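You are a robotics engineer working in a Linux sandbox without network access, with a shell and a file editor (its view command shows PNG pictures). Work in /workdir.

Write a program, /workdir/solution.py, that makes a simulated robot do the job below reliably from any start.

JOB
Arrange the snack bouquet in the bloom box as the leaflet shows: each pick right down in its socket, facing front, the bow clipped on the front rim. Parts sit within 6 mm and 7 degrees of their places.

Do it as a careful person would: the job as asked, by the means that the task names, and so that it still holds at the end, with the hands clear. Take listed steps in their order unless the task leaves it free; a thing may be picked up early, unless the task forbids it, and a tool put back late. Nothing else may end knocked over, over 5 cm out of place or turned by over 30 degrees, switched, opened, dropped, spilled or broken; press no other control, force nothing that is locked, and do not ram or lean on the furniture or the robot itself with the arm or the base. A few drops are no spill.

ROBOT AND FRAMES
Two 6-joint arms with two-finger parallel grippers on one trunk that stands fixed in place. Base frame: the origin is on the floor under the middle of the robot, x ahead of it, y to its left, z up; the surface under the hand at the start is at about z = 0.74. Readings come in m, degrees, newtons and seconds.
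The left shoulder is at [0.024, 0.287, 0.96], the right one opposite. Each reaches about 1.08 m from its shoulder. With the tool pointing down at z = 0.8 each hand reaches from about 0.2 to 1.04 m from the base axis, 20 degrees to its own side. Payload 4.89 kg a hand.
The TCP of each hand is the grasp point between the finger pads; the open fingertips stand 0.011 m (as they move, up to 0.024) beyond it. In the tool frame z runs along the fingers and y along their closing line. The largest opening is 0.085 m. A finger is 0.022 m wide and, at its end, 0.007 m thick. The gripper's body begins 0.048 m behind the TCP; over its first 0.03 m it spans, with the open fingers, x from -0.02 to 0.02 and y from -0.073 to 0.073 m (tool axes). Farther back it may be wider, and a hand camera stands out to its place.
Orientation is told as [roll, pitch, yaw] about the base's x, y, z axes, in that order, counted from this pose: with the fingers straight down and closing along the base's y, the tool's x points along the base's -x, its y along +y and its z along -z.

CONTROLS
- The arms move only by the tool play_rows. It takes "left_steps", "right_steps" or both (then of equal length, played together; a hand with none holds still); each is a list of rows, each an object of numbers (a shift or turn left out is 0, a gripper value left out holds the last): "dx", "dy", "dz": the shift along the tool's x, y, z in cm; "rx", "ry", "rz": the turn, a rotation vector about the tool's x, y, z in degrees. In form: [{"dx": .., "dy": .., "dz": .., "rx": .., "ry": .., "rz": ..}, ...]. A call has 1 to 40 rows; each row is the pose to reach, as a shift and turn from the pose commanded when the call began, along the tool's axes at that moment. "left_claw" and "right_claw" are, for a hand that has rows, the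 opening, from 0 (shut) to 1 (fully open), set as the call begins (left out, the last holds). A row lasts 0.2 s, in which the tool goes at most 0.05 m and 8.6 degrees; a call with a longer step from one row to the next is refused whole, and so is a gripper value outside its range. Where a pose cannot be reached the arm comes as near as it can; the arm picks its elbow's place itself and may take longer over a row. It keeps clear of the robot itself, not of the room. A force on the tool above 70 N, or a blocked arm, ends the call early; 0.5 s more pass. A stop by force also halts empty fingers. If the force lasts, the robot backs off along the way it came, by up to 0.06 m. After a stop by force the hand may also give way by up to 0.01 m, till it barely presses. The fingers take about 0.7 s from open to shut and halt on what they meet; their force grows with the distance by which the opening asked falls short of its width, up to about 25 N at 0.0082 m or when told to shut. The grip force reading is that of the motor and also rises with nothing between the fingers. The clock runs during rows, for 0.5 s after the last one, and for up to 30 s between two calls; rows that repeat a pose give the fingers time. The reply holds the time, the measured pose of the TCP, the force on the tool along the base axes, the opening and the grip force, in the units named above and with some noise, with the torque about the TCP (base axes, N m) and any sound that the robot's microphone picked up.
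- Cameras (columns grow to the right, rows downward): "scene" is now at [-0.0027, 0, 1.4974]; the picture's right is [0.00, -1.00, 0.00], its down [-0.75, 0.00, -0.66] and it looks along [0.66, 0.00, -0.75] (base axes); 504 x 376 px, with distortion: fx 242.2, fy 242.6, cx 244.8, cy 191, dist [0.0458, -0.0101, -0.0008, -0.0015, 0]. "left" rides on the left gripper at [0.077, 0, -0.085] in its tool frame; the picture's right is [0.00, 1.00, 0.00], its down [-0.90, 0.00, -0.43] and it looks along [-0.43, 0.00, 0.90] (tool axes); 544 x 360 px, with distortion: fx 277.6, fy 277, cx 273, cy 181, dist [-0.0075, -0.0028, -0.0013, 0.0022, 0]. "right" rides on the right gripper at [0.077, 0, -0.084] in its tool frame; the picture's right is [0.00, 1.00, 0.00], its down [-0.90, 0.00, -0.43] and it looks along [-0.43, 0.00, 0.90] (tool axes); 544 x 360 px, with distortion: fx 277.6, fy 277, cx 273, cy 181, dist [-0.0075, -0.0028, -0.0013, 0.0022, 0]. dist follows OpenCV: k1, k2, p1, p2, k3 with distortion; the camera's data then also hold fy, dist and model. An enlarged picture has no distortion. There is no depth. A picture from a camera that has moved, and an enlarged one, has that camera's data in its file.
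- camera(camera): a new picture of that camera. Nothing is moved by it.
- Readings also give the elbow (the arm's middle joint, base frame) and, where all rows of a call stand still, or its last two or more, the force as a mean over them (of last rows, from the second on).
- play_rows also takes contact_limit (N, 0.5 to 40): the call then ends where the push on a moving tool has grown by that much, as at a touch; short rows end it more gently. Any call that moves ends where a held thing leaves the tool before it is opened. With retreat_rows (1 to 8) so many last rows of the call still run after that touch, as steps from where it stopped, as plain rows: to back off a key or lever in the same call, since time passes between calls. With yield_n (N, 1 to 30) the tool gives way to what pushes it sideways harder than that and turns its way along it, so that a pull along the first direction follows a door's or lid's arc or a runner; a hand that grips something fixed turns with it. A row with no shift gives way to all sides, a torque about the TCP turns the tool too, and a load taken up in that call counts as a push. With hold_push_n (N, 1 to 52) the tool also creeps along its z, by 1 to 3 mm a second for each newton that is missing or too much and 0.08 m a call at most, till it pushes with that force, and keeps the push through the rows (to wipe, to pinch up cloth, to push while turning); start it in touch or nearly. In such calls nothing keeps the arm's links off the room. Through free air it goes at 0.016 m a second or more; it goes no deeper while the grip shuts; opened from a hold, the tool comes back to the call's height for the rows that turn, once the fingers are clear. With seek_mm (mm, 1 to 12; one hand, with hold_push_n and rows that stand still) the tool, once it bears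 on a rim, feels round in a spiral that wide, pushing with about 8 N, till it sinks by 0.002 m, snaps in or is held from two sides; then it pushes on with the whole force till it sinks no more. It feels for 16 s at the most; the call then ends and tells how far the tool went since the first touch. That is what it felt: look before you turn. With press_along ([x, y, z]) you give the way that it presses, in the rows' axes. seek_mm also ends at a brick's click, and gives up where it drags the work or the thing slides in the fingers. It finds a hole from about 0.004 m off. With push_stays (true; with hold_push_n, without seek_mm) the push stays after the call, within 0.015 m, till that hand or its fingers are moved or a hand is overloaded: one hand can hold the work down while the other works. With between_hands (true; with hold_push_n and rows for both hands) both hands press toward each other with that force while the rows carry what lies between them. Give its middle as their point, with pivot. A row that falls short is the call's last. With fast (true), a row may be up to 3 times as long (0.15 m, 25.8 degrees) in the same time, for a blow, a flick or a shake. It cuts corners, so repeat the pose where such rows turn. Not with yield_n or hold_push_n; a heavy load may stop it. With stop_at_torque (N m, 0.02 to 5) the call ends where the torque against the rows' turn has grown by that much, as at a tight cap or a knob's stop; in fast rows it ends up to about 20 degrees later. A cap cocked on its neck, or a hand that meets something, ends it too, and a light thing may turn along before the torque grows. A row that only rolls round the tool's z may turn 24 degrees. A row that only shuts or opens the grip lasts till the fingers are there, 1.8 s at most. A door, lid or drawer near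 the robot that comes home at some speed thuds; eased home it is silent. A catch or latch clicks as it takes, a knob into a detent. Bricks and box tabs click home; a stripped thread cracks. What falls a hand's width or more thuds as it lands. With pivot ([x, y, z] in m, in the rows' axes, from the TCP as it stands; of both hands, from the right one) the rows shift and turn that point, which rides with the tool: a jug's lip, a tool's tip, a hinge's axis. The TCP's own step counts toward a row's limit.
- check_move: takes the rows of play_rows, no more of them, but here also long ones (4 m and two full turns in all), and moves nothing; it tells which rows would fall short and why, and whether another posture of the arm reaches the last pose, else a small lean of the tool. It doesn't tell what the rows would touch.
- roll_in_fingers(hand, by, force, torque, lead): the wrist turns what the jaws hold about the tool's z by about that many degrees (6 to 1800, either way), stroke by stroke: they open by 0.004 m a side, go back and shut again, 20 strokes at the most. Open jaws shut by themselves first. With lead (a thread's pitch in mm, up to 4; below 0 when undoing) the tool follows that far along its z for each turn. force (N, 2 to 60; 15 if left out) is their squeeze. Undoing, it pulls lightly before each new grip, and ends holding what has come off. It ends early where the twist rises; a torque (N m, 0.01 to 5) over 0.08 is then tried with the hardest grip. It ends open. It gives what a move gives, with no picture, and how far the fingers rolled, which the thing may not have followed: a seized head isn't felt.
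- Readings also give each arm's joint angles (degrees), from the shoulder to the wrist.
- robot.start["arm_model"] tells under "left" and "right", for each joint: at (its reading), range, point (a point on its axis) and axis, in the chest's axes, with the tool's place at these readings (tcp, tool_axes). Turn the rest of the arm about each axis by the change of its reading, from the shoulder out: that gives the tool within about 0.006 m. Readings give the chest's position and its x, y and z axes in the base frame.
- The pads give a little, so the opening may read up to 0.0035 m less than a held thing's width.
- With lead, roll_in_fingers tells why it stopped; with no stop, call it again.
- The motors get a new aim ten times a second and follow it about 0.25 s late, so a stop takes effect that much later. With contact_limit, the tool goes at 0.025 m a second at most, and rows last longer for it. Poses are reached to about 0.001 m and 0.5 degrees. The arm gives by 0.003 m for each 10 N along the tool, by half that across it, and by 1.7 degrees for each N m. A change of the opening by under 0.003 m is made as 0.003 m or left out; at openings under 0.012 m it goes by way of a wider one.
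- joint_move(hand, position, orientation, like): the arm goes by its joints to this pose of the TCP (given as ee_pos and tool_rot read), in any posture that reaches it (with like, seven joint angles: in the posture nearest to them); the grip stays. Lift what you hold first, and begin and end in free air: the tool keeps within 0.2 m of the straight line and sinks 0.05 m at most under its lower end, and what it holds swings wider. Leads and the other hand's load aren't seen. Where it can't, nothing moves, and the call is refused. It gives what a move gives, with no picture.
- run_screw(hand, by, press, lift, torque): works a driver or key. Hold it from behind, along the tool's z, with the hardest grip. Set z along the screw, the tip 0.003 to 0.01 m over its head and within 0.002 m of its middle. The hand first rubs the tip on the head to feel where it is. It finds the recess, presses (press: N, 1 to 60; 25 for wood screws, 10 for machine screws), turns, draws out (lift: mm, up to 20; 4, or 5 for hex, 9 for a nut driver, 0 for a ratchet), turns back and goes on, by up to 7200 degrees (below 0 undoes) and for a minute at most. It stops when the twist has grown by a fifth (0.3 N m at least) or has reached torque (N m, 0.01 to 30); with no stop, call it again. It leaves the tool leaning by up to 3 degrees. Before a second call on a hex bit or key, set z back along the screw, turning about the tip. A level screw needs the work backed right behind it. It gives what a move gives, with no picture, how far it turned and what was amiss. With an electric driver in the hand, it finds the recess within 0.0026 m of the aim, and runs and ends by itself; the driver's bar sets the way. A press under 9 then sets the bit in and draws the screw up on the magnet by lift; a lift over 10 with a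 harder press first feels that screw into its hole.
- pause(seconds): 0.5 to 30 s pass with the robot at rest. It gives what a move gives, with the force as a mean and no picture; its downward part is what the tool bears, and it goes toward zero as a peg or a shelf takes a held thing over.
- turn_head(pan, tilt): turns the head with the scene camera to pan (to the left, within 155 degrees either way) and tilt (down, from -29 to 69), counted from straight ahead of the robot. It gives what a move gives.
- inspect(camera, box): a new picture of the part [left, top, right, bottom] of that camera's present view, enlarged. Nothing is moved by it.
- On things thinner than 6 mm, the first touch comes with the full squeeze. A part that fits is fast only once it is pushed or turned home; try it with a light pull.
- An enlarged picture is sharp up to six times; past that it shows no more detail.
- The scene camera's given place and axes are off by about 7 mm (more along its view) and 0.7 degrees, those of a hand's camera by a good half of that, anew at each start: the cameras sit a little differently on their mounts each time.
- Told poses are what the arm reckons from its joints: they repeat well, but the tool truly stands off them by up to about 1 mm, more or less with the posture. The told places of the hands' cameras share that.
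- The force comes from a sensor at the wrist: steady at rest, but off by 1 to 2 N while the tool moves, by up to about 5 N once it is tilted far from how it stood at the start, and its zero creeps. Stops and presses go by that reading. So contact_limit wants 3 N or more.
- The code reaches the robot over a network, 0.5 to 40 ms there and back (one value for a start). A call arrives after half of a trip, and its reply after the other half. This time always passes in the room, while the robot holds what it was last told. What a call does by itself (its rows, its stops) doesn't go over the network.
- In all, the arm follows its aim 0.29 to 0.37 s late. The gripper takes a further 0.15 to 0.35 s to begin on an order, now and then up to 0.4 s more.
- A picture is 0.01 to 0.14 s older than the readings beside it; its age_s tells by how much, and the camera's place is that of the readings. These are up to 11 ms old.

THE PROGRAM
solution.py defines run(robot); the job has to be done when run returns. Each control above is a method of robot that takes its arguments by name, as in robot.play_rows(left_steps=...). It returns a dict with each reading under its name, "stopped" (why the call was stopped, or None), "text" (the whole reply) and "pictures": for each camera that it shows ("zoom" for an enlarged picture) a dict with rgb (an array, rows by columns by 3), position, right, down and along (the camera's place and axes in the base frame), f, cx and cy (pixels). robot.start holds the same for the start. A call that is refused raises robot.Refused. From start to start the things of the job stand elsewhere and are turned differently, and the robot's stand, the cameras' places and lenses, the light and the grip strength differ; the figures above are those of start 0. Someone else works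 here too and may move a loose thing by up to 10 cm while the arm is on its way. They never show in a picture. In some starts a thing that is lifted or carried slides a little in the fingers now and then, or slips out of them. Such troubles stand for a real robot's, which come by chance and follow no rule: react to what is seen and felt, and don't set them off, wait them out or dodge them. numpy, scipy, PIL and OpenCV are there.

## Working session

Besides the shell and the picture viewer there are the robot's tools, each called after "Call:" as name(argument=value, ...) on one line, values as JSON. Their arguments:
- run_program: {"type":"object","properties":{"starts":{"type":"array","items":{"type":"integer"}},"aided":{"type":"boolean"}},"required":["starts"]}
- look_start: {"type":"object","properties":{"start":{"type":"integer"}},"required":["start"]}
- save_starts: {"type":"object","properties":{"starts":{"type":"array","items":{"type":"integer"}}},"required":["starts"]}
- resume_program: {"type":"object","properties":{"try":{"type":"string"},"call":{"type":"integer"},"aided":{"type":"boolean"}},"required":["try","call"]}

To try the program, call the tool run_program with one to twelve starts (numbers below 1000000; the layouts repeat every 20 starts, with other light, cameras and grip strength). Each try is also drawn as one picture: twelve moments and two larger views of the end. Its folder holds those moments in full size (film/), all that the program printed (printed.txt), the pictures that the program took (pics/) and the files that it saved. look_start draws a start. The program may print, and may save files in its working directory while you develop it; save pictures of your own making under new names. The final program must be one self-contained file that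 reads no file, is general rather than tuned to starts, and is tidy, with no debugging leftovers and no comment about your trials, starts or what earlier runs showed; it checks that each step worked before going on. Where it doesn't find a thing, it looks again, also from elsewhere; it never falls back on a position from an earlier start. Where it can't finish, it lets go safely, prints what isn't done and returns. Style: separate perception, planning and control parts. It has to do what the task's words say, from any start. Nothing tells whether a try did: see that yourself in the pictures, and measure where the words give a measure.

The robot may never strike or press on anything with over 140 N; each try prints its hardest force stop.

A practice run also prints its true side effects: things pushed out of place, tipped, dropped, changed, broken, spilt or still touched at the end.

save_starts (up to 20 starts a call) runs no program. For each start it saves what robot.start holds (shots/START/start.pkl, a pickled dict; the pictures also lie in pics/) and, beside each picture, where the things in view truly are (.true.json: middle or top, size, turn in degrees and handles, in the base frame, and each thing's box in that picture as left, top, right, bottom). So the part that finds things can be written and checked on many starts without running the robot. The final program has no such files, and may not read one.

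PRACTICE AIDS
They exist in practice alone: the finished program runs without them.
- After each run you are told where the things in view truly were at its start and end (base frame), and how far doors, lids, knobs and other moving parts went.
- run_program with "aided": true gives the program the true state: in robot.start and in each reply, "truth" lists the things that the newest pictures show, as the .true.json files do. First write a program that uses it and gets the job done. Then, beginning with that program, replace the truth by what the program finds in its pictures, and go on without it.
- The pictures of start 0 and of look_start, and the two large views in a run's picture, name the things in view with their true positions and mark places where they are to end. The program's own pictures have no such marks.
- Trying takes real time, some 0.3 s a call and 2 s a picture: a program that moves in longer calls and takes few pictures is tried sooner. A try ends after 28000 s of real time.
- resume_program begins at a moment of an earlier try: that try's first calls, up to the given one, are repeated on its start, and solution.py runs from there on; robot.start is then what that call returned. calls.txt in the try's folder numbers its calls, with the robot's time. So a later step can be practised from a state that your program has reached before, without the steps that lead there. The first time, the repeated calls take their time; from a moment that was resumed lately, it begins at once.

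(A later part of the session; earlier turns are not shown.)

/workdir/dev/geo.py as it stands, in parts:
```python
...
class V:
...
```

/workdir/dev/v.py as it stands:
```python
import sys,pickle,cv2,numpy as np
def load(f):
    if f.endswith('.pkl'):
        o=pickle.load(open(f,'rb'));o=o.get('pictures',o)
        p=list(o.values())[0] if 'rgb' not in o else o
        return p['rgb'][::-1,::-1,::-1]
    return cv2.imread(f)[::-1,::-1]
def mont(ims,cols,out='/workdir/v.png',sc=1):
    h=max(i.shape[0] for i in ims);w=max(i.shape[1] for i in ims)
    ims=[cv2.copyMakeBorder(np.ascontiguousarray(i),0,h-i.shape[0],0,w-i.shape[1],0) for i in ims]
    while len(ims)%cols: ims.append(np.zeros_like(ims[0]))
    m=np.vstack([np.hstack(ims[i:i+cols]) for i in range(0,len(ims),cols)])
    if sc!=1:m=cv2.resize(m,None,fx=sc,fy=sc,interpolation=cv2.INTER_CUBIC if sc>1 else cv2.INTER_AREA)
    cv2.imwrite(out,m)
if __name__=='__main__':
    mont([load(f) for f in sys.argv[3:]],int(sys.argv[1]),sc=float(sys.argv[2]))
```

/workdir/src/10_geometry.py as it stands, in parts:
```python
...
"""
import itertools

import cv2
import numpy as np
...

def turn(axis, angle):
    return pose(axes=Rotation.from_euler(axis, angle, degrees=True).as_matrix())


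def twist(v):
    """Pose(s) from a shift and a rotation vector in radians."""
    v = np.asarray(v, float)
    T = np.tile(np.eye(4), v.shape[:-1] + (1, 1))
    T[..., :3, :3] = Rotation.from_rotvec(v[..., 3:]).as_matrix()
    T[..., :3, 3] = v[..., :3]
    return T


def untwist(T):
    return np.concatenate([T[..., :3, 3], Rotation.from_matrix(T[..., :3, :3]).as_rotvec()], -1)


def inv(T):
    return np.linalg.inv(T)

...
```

View /workdir/v.png

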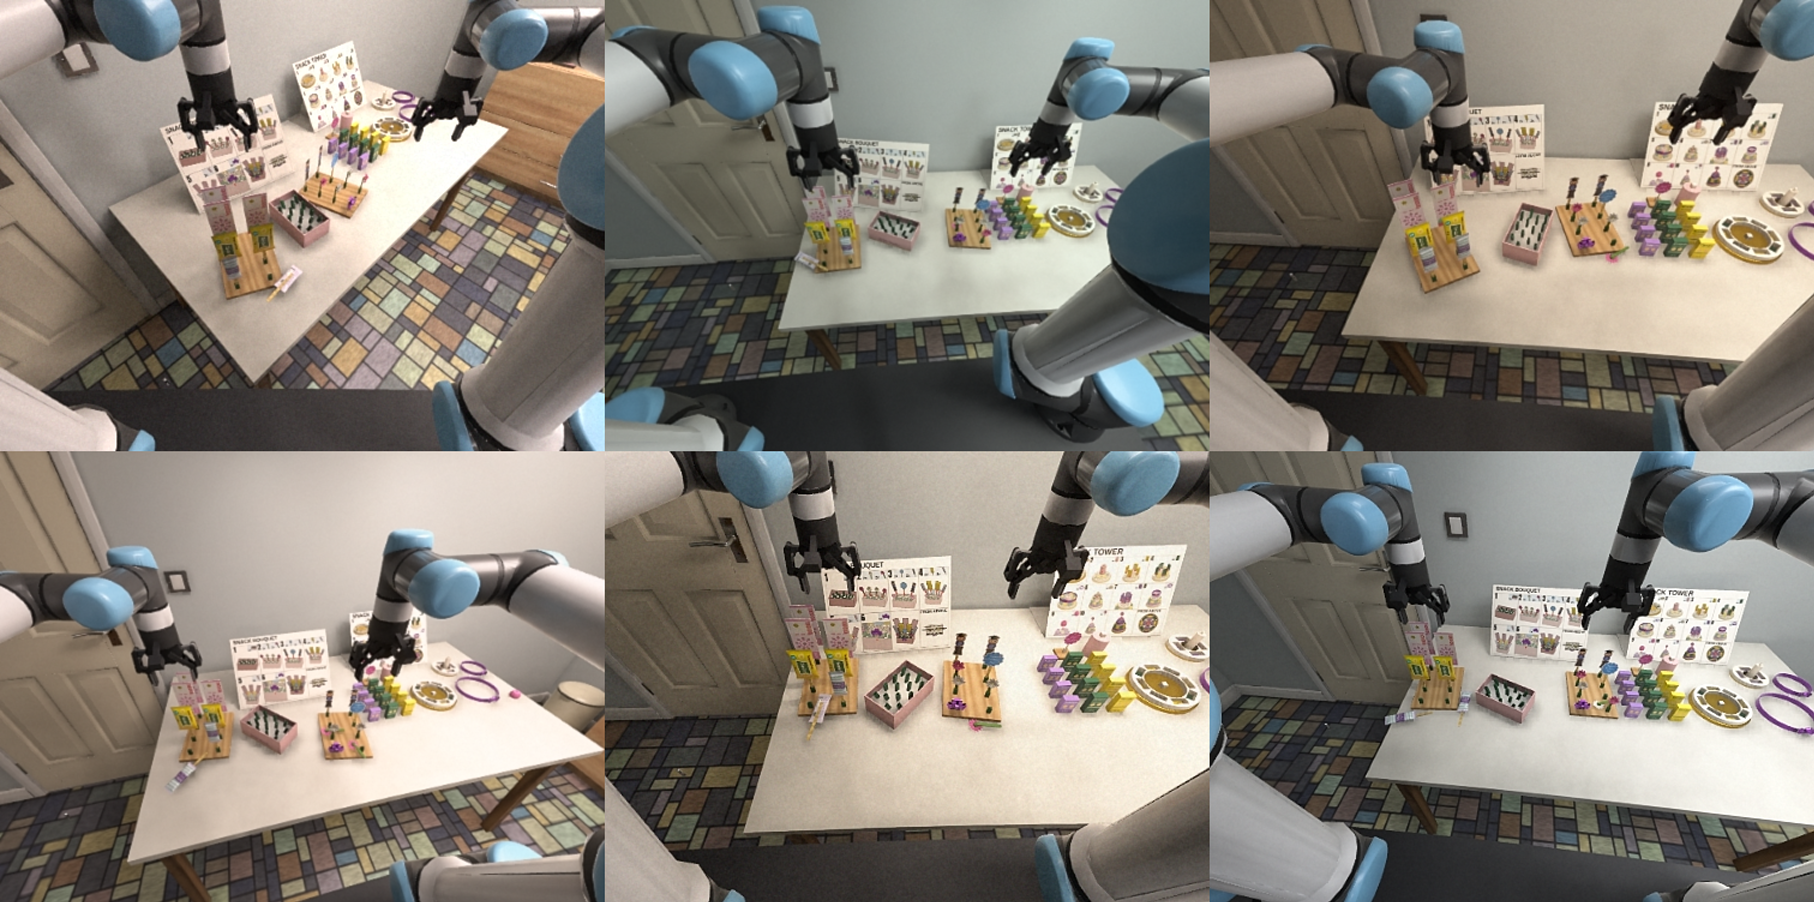

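```bash
cd /workdir; cat dev/collect.py; ls runs/008_start3; python3 dev/v.py 3 1.1 runs/008_start12/{box0,lrack0,lrack1,rrack0,rrack1,rrack2}.pkl runs/008_start12/loose*_1.pkl; python3 -c "
import pickle
t=pickle.load(open('runs/008_start12/truth.pk','rb'))
print(type(t),len(t))
for x in (t if isinstance(t,list) else t.values()):print(x)
" | cut -c1-200 | head -30
```

```text
import numpy as np, cv2, pickle, json
from scipy.spatial.transform import Rotation as Rot
R0=np.diag([-1.,1,-1])
def rpy2R(r): return Rot.from_euler('xyz',r,degrees=True).as_matrix()@R0
def R2rpy(R): return Rot.from_matrix(R@R0).as_euler('xyz',degrees=True)
class Arm:
    def __init__(s,robot,side):
        s.r=robot;s.side=side
        s.p=np.array(robot.start[side+'_ee_pos']);s.R=rpy2R(robot.start[side+'_tool_rot']);s.last=robot.start
    def rows(s,p,R,step=0.045,ang=8.0):
        d=s.R.T@(np.array(p)-s.p);rv=Rot.from_matrix(s.R.T@R).as_rotvec(degrees=True)
        n=int(max(1,np.ceil(np.linalg.norm(d)/step),np.ceil(np.linalg.norm(rv)/ang)))
        return [dict(zip(('dx','dy','dz','rx','ry','rz'),map(float,np.r_[d*100*k/n,rv*k/n]))) for k in range(1,n+1)]
    def go(s,p,R=None,claw=None,step=0.045,hold=1,**kw):
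        R=s.R if R is None else R
        rows=s.rows(p,R,step);rows+=[rows[-1]]*hold
        a={s.side+'_steps':rows}
        if claw is not None:a[s.side+'_claw']=claw
        o=s.r.play_rows(**a,**kw);s.last=o
        s.p=np.array(p,float);s.R=R
        e=np.array(o[s.side+'_ee_pos'])
        if o['stopped'] or np.linalg.norm(e-s.p)>0.004:
            print('stop/short',o['stopped'],e,s.p);s.p=e;s.R=rpy2R(o[s.side+'_tool_rot'])
        return o
CAMP=np.array([0.077,0,-0.085]);CAMR=np.array([[0,1,0],[-.902,0,-.432],[-.432,0,.902]]).T
def look_pose(cam,target,up_dir):
    z=np.array(target,float)-cam;z/=np.linalg.norm(z)
    y=np.array(up_dir,float);y-=z*(y@z);y/=np.linalg.norm(y)
    x=np.cross(y,z);R=Rot.from_matrix(np.c_[x,y,z]@CAMR.T).as_matrix()
    return np.array(cam)-R@CAMP,R
def toolR(yaw,pitch=0,roll=0):
    return Rot.from_euler('z',yaw,degrees=True).as_matrix()@Rot.from_euler('y',pitch,degrees=True).as_matrix()@Rot.from_euler('x',roll,degrees=True).as_matrix()@R0
def aim(Q,target,dist):
    cam=np.array(target)-dist*(Q@CAMR[:,2]);return cam-Q@CAMP
def save(A,name,box=None):
    r=A.r
    o=r.camera(camera=A.side) if box is None else r.inspect(camera=A.side,box=[int(b) for b in box])
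    p=list(o['pictures'].values())[0]
    p=dict(p);p['ee']=A.last[A.side+'_ee_pos'];p['rot']=A.last[A.side+'_tool_rot'];p['gap']=A.last[A.side+'_finger_gap'];p['side']=A.side
    p['read']={k:v for k,v in A.last.items() if k not in('pictures','text')}
    pickle.dump(p,open(name+'.pkl','wb'));return p
def zb(z,u=273,v=181): return [u-272/z,v-180/z,u+272/z,v+180/z]
import numpy as np
from scipy.spatial.transform import Rotation as Rot
UP=np.array([0,0,1.])
class Kin:
    A2,A3,D4,D5,D6=0.425,0.392,0.134,0.100,0.242
    def __init__(s,side):
        s.g=1 if side=='left' else -1;s.base=np.array([0.06,0.42*s.g,0.96])
    def fk(s,q):
        q=np.radians(q);g=s.g;h=-g*q[...,0];z0=np.zeros_like(h)
        f=np.stack([np.cos(h),np.sin(h),z0],-1);l=-g*np.stack([-np.sin(h),np.cos(h),z0],-1)
        c=lambda a:np.cos(a)[...,None];n=lambda a:np.sin(a)[...,None]
        a=q[...,1];b=a+q[...,2];ph=b-q[...,3]
        el=s.base+s.A2*(n(a)*f+c(a)*UP);w1=el+s.A3*(n(b)*f+c(b)*UP)
        w=c(ph)*f-n(ph)*UP;d=-c(ph)*UP-n(ph)*f
        w2=w1+s.D4*l;w3=w2+s.D5*w;z=n(q[...,4])*d+c(q[...,4])*l
        y0=np.cross(z,-w);x=-c(q[...,5])*w-g*n(q[...,5])*y0
        return w3+s.D6*z,np.stack([x,np.cross(z,x),z],-1),(el,w1,w2,w3,l)
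    def ik(s,p,R):
        g=s.g;z=R[...,2];w3=p-s.D6*z-s.base;r=np.hypot(w3[...,0],w3[...,1])
        h=np.arctan2(w3[...,1],w3[...,0])+g*np.arcsin(np.clip(s.D4/r,-1,1));z0=np.zeros_like(h)
        f=np.stack([np.cos(h),np.sin(h),z0],-1);l=-g*np.stack([-np.sin(h),np.cos(h),z0],-1)
        dot=lambda a,b:(a*b).sum(-1)
        q5=np.arccos(np.clip(dot(z,l),-1,1));ph=np.arctan2(-dot(z,f),-z[...,2])
        w=np.cos(ph)[...,None]*f-np.sin(ph)[...,None]*UP;y0=np.cross(z,-w)
        q6=np.arctan2(-g*dot(R[...,0],y0),-dot(R[...,0],w))
        w1=w3-s.D5*w;u,v=dot(w1,f),w1[...,2]
        with np.errstate(invalid='ignore'):q3=np.arccos((u*u+v*v-s.A2**2-s.A3**2)/(2*s.A2*s.A3))
        q2=np.arctan2(u,v)-np.arctan2(s.A3*np.sin(q3),s.A2+s.A3*np.cos(q3))
        return np.degrees(np.stack([-g*h,q2,q3,q2+q3-ph,q5,q6],-1))
def run(robot):
    L=Arm(robot,'left');R=Arm(robot,'right');T=robot.start['truth'];pickle.dump(T,open('truth.pk','wb'))
    for A,g in((L,1),(R,-1)):
        A.K=Kin(A.side);A.go([A.p[0],A.p[1],1.12]);A.go([.25,g*.55,1.15],toolR(0))
    robot.turn_head(pan=0,tilt=48)
    o=robot.camera(camera='scene');pickle.dump(o['pictures']['scene'],open('scene.pkl','wb'))
    o=robot.inspect(camera='scene',box=[126,94,378,282]);pickle.dump(o['pictures']['zoom'],open('scenez.pkl','wb'))
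    def jgo(A,p,Q):
        q1=A.K.ik(p,Q);q0=A.K.ik(A.p,A.R)
        if not np.isfinite(q1).all() or q1[2]<20 or abs(q1[5])>170:return False
        P,Rs,_=A.K.fk(q0+(q1-q0)*np.linspace(0,1,51)[:,None]);n=int(np.ceil(max(np.linalg.norm(np.diff(P,axis=0),axis=1).max()*50/.04,np.degrees(Rot.from_matrix(Rs[1:]@Rs[:-1].transpose(0,2,1)).magnitude()).max()*50/7,1)));P,Rs,_=A.K.fk(q0+(q1-q0)*np.linspace(0,1,n+1)[1:,None])
        for i in range(0,n,38):
            rows=[dict(zip(('dx','dy','dz','rx','ry','rz'),map(float,np.r_[A.R.T@(a-A.p)*100,Rot.from_matrix(A.R.T@b).as_rotvec(degrees=True)]))) for a,b in zip(P[i:i+38],Rs[i:i+38])]
            A.last=robot.play_rows(**{A.side+'_steps':rows+[rows[-1]]*2});k=min(i+38,n)-1;A.p,A.R=P[k],Rs[k]
        return True
    def views(A,c,name,yaws,z,zoom):
        k=0
        for yaw in yaws:
            Q=toolR(yaw);p=aim(Q,c,(z+.085-c[2])/.902)
            if jgo(A,p,Q):save(A,'%s%d'%(name,k),zb(zoom));k+=1
    box=[t for t in T if t['name']=='bloom box'][0]['centre']
    st=[t for t in T if t['tilt']<10];lo=[t for t in T if t['tilt']>10]
    mo=[t for t in st if t['name']=='wafer pick'];gr=[t for t in st if t['name'] in('greeting pick','clip-on bow')]
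    def mid(ts,d):
        a=np.radians(ts[0]['yaw']);c=np.mean([t['centre'] for t in ts],0)+d*np.array([-np.sin(a),np.cos(a),0]);c[2]=.78;return c
    views(L,np.array(box),'box',[0,70],1.06,2)
    views(L,mid(mo,.03),'lrack',[70,0,-70],1.09,1.6)
    for i,t in enumerate(lo):
        if 'coco' in t['name']:views(L,np.array(t['centre']),'loose%d_'%i,[-80,0,80],1.05,2.6)
    jgo(L,np.array([.25,.55,1.15]),toolR(0))
    views(R,mid(gr,.03),'rrack',[70,0,-70],1.08,1.8)
    for i,t in enumerate(lo):
        if 'daisy' in t['name']:views(R,np.array(t['centre']),'loose%d_'%i,[-80,0,80],1.0,3)
    pickle.dump(robot.camera(camera='scene')['truth'],open('truth2.pk','wb'))
box0.pkl
box1.pkl
calls.txt
film
film.png
loose0_0.pkl
loose0_1.pkl
loose0_2.pkl
loose1_0.pkl
loose1_1.pkl
loose1_2.pkl
lrack0.pkl
lrack1.pkl
lrack2.pkl
pics
printed.txt
rrack0.pkl
rrack1.pkl
rrack2.pkl
scene.pkl
scenez.pkl
solution.py
truth.pk
truth2.pk
<class 'list'> 16
{'name': 'bloom box', 'centre': [0.571, -0.023, 0.774], 'size': [0.19, 0.112, 0.068], 'yaw': 139.0, 'tilt': 0, 'foot_top_z': [0.74, 0.808]}
{'name': 'pink daisy pick', 'centre': [0.466, -0.261, 0.748], 'size': [0.042, 0.016, 0.091], 'yaw': 172.0, 'tilt': 90, 'foot_top_z': [0.74, 0.756]}
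{'name': 'white daisy pick', 'centre': [0.573, -0.191, 0.801], 'size': [0.042, 0.016, 0.091], 'yaw': -98.0, 'tilt': 2, 'foot_top_z': [0.755, 0.847]}
{'name': 'white daisy pick', 'centre': [0.559, -0.286, 0.801], 'size': [0.042, 0.016, 0.091], 'yaw': -98.0, 'tilt': 2, 'foot_top_z': [0.755, 0.847]}
{'name': 'pink daisy pick', 'centre': [0.632, -0.2, 0.801], 'size': [0.042, 0.016, 0.091], 'yaw': -98.0, 'tilt': 2, 'foot_top_z': [0.755, 0.847]}
{'name': 'owl pick', 'centre': [0.697, -0.209, 0.828], 'size': [0.035, 0.004, 0.144], 'yaw': -98.0, 'tilt': 1, 'foot_top_z': [0.756, 0.9]}
{'name': 'greeting pick', 'centre': [0.624, -0.295, 0.823], 'size': [0.059, 0.004, 0.133], 'yaw': -98.0, 'tilt': 1, 'foot_top_z': [0.756, 0.889]}
{'name': 'owl pick', 'centre': [0.683, -0.304, 0.828], 'size': [0.035, 0.004, 0.144], 'yaw': -98.0, 'tilt': 1, 'foot_top_z': [0.756, 0.9]}
{'name': 'coconut pick', 'centre': [0.501, 0.216, 0.761], 'size': [0.038, 0.014, 0.162], 'yaw': 81.0, 'tilt': 90, 'foot_top_z': [0.754, 0.768]}
{'name': 'wafer pick', 'centre': [0.589, 0.243, 0.848], 'size': [0.064, 0.014, 0.185], 'yaw': -88.0, 'tilt': 2, 'foot_top_z': [0.756, 0.941]}
{'name': 'wafer pick', 'centre': [0.592, 0.147, 0.848], 'size': [0.064, 0.014, 0.185], 'yaw': -88.0, 'tilt': 2, 'foot_top_z': [0.756, 0.941]}
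{'name': 'coconut pick', 'centre': [0.532, 0.145, 0.837], 'size': [0.038, 0.014, 0.162], 'yaw': -88.0, 'tilt': 2, 'foot_top_z': [0.756, 0.918]}
{'name': 'money pick', 'centre': [0.653, 0.245, 0.874], 'size': [0.065, 0.004, 0.236], 'yaw': -88.0, 'tilt': 2, 'foot_top_z': [0.756, 0.992]}
{'name': 'money pick', 'centre': [0.656, 0.149, 0.874], 'size': [0.065, 0.004, 0.236], 'yaw': -88.0, 'tilt': 2, 'foot_top_z': [0.756, 0.992]}
{'name': 'money pick', 'centre': [0.713, 0.247, 0.874], 'size': [0.065, 0.004, 0.236], 'yaw': -88.0, 'tilt': 2, 'foot_top_z': [0.756, 0.992]}
{'name': 'clip-on bow', 'centre': [0.515, -0.182, 0.786], 'size': [0.057, 0.021, 0.033], 'yaw': -98.0, 'tilt': 1, 'foot_top_z': [0.77, 0.803]}
```

View /workdir/v.png

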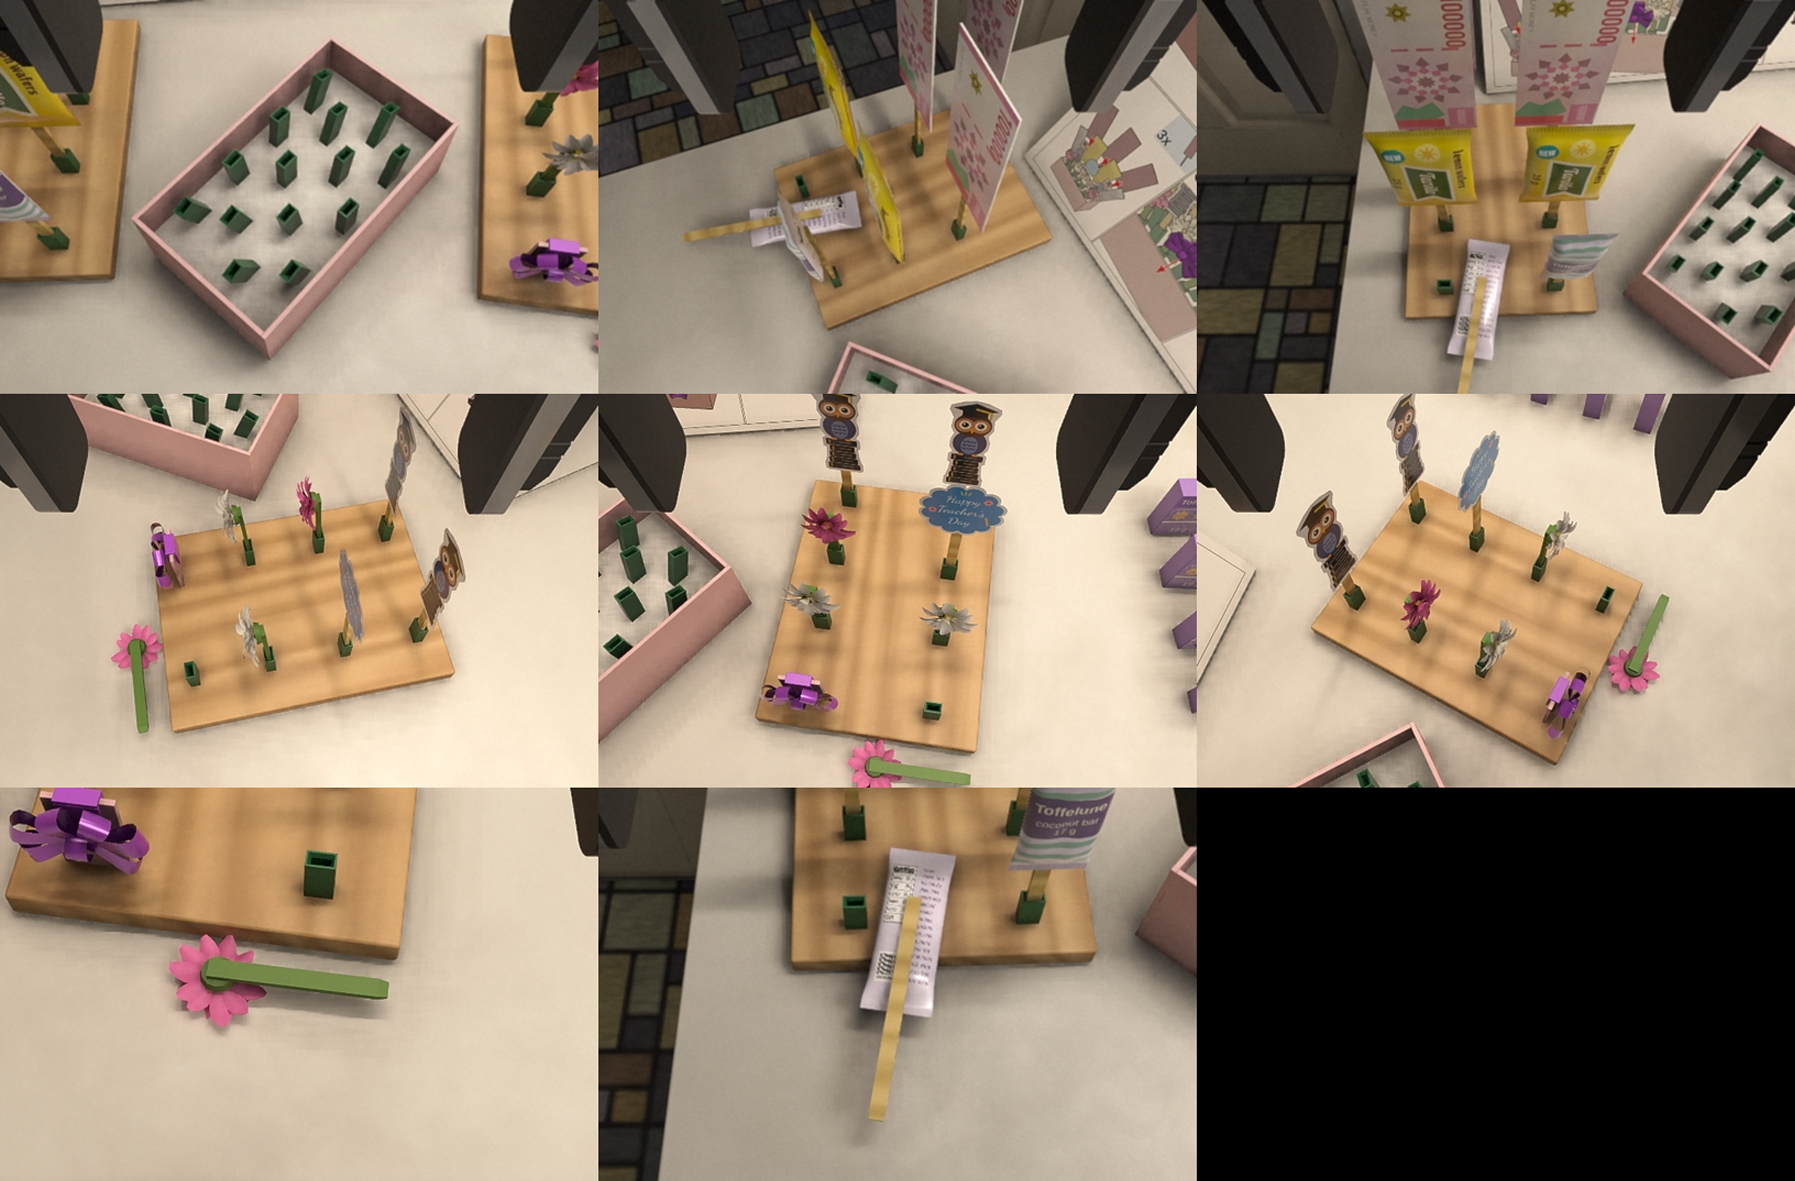

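```bash
cd /workdir; python3 dev/v.py 3 1.1 shots/0/pics/000_left.png shots/3/pics/000_left.png shots/9/pics/000_right.png runs/006_start4/{daisy_own,wafer_own,bow_own,bow_pre,money_pre,daisy_pre}.pkl; python3 -c "
import numpy as np
X=np.load('dev/ba.npy');print(X[69:83])"; cat runs/006_start4/printed.txt | cut -c1-220 | head -40
```

```text
[ 0.00157554 -0.00142993 -0.00055096  0.00128252 -0.00018001  0.00030652
  0.00077408  0.00451674  0.00327158 -0.00785686  0.00459411  0.00351376
  0.00044944 -0.00037563]
daisy down [0.608, -0.2329, 0.8381] 0.0384 0.0 [0.08, -0.09, 0.19] None
shut [0.6081, -0.2329, 0.8384] 0.0072 39.3 [0.37, -0.11, 0.7] None
lift [0.608, -0.2332, 0.8479] 0.0072 39.3 [0.13, -0.11, -0.38] None
lift [0.608, -0.233, 0.8884] 0.0072 40.1 None None
station [0.3801, 0.0003, 1.081] 0.0072 39.6 [0.04, 0.07, -0.28] None
back [0.6083, -0.2324, 0.8384] 0.0072 40.2 [-0.17, 0.06, 1.13] None
greet down [0.7345, -0.2343, 0.8853] 0.0212 0.0 [0.02, -0.01, 0.01] None
shut [0.7343, -0.2343, 0.8854] 0.004 35.7 [-0.83, 0.03, 0.29] None
lift [0.7337, -0.2343, 0.895] 0.004 35.5 [-0.16, -0.16, -0.66] None
lift [0.7339, -0.2341, 0.9351] 0.004 36.2 None None
station [0.3801, 0.0001, 1.1048] 0.004 36.5 [-0.09, 0.07, -0.29] None
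back [0.7339, -0.234, 0.8853] 0.004 36.3 [-0.43, -0.21, 0.33] None
owl down [0.7943, -0.1377, 0.8954] 0.0208 0.0 [0.06, 0.07, 0.21] None
shut [0.794, -0.1376, 0.8954] 0.0012 32.5 [-0.92, 0.1, 0.33] None
lift [0.7941, -0.1376, 0.9056] 0.0012 32.3 [-0.36, 0.05, -0.6] None
lift [0.7942, -0.1376, 0.9449] 0.0012 32.1 None None
station [0.3801, -0.0002, 1.1098] 0.0012 32.2 [-0.16, -0.02, -0.11] None
back [0.7939, -0.1377, 0.8953] 0.0012 32.1 [-0.14, -0.11, 1.12] None
bow down [0.6092, -0.1366, 0.815] 0.038 0.1 [0.01, -0.35, 0.23] None
shut [0.6092, -0.1365, 0.8151] 0.0192 39.7 [-0.07, -0.39, 0.33] None
lift [0.6092, -0.1364, 0.8249] 0.0192 40.1 [0.15, -0.23, -0.45] None
lift [0.6088, -0.137, 0.8656] 0.0192 39.7 None None
station [0.3803, -0.0, 1.0699] 0.0192 39.3 [0.27, -0.13, -0.18] None
stop/short stopped in row 9 (right hand): the force on the tool changed by as much as was asked; the commanded pose now lies on the row's line, as far along as the tool got [ 0.6089 -0.1367  0.8211] [ 0.609 -0.137  0.815
back [0.6089, -0.1367, 0.8211] 0.0192 40.1 None stopped in row 9 (right hand): the force on the tool changed by as much as was asked; the commanded pose now lies on the row's line, as far along as the tool got
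coco down [0.5367, 0.2862, 0.9047] 0.0345 0.0 [-0.08, 0.07, 0.32] None
shut [0.537, 0.2861, 0.9048] 0.014 39.8 [1.0, -0.01, 0.51] None
lift [0.5364, 0.2861, 0.9141] 0.014 40.0 [1.14, 0.07, -0.68] None
lift [0.5365, 0.2859, 0.9548] 0.014 39.5 None None
station [0.3799, -0.0002, 1.1143] 0.014 40.0 [-0.34, 0.01, 0.03] None
back [0.5363, 0.2859, 0.9049] 0.014 40.1 [0.1, 0.21, 0.54] None
wafer down [0.5955, 0.2801, 0.9395] 0.0283 0.0 [0.07, 0.31, 0.33] None
shut [0.5955, 0.2801, 0.9395] 0.0108 39.8 [0.05, 0.31, 0.41] None
lift [0.5952, 0.2799, 0.9492] 0.0108 40.0 [-0.56, 0.0, -0.69] None
lift [0.595, 0.2798, 0.9891] 0.0108 38.9 None None
station [0.3802, -0.0001, 1.1325] 0.0108 39.6 [-0.11, 0.01, -0.13] None
back [0.5955, 0.2801, 0.9397] 0.0108 39.8 [-0.63, 0.44, 0.2] None
money down [0.7287, 0.3633, 0.9843] 0.0208 0.0 [-0.27, 0.18, 0.2] None
shut [0.7287, 0.3633, 0.9843] 0.0012 32.8 [-0.25, 0.25, 0.3] None
lift [0.7286, 0.3632, 0.994] 0.0012 32.3 [-0.61, 0.22, -0.36] None
```

View /workdir/v.png

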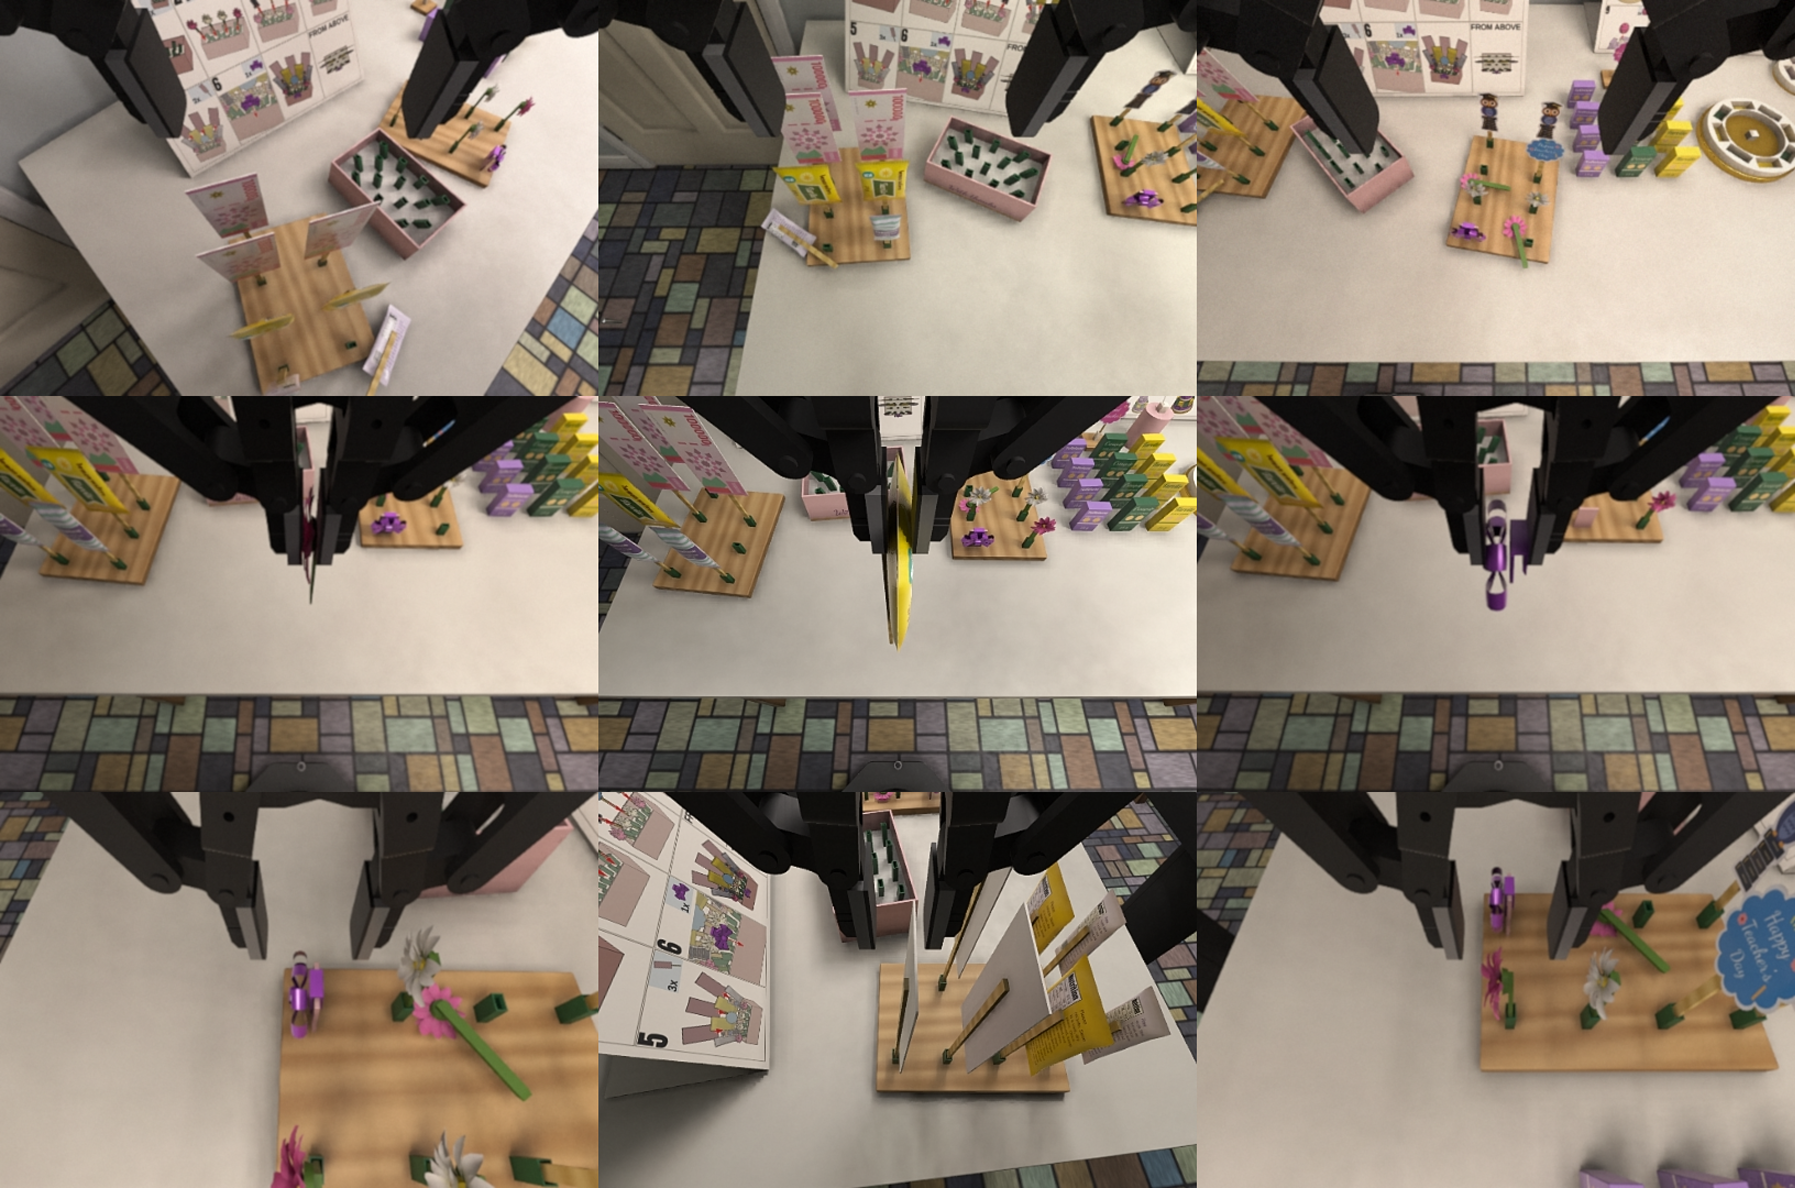

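```bash
cd /workdir; python3 - <<'E'
import re
s=open('src/10_geometry.py').read()
old=s[s.index('def turn(axis'):s.index('def untwist')]
new='''def twist(v):
    """Pose(s) from a shift and a rotation vector in radians."""
    v = np.asarray(v, float)
    T = np.tile(np.eye(4), v.shape[:-1] + (1, 1))
    T[..., :3, :3] = Rotation.from_rotvec(v[..., 3:].reshape(-1, 3)).as_matrix().reshape(v.shape[:-1] + (3, 3))
    T[..., :3, 3] = v[..., :3]
    return T


def turn(axis, angle):
    """Pose(s) turned about the x, y or z axis."""
    return twist(np.multiply.outer(np.radians(angle), np.eye(6)[3 + "xyz".index(axis)]))


'''
s=s.replace(old,new).replace("import itertools\n","import itertools\nfrom dataclasses import dataclass\n")
open('src/10_geometry.py','w').write(s)
E
cat > /tmp/stat.py <<'E'
import sys,glob,pickle;sys.path.insert(0,'/workdir/dev')
import numpy as np,cv2
from geo import V
def hsv(rgb):
    im=cv2.GaussianBlur(rgb.astype(np.float32),(0,0),.9)+8;p=im[::3,::3].reshape(-1,3)
    a=np.log(p[:,0]/p[:,1]);b=np.log(p[:,2]/p[:,1]);ok=(abs(a)<.2)&(abs(b)<.22)&(p[:,1]>70)&(p.max(1)<258)
    p=p[ok];p=p[p[:,1]>np.percentile(p[:,1],40)];q=im/np.median(p,0)
    a=np.log(q[...,0]/q[...,1]);b=np.log(q[...,2]/q[...,1]);return np.degrees(np.arctan2(b,a))%360,np.hypot(a,b),q.max(2)
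def cls(h,s,h0,w,s0,s1=9):
    return np.clip((w-abs((h-h0+180)%360-180))/(w*.4),0,1)*np.clip((s-s0)/(s0*.4),0,1)*np.clip((s1-s)/(s1*.15),0,1)
fs=['008_start3/loose1_1','008_start9/loose2_1','008_start12/loose1_1','008_start14/loose1_1','008_start16/lrack1','008_start19/lrack2','008_start8/lrack0','008_start0/lrack1','006_start4/wafer_0_tip','006_start4/money_90','008_start6/rrack1','008_start11/rrack1']
ims=[]
for f in fs:
    v=V('/workdir/runs/'+f+'.pkl');rgb=v.rgb[::-1,::-1];h,s,val=hsv(rgb)
    o=np.zeros(rgb.shape,np.float32)
    hh=np.clip((h-265)/(310-265),0,1)
    col=cv2.applyColorMap((hh*255).astype(np.uint8),cv2.COLORMAP_JET).astype(np.float32)*((s>.25)&(h>255)&(h<320))[...,None]*np.clip(s/.8+.2,0,1)[...,None]
    ims+=[rgb[:,92:452,::-1],col[:,92:452].astype(np.uint8)]
from v import mont
mont(ims,6,sc=.85)
E
python3 /tmp/stat.py
```

```text
(no output)
```

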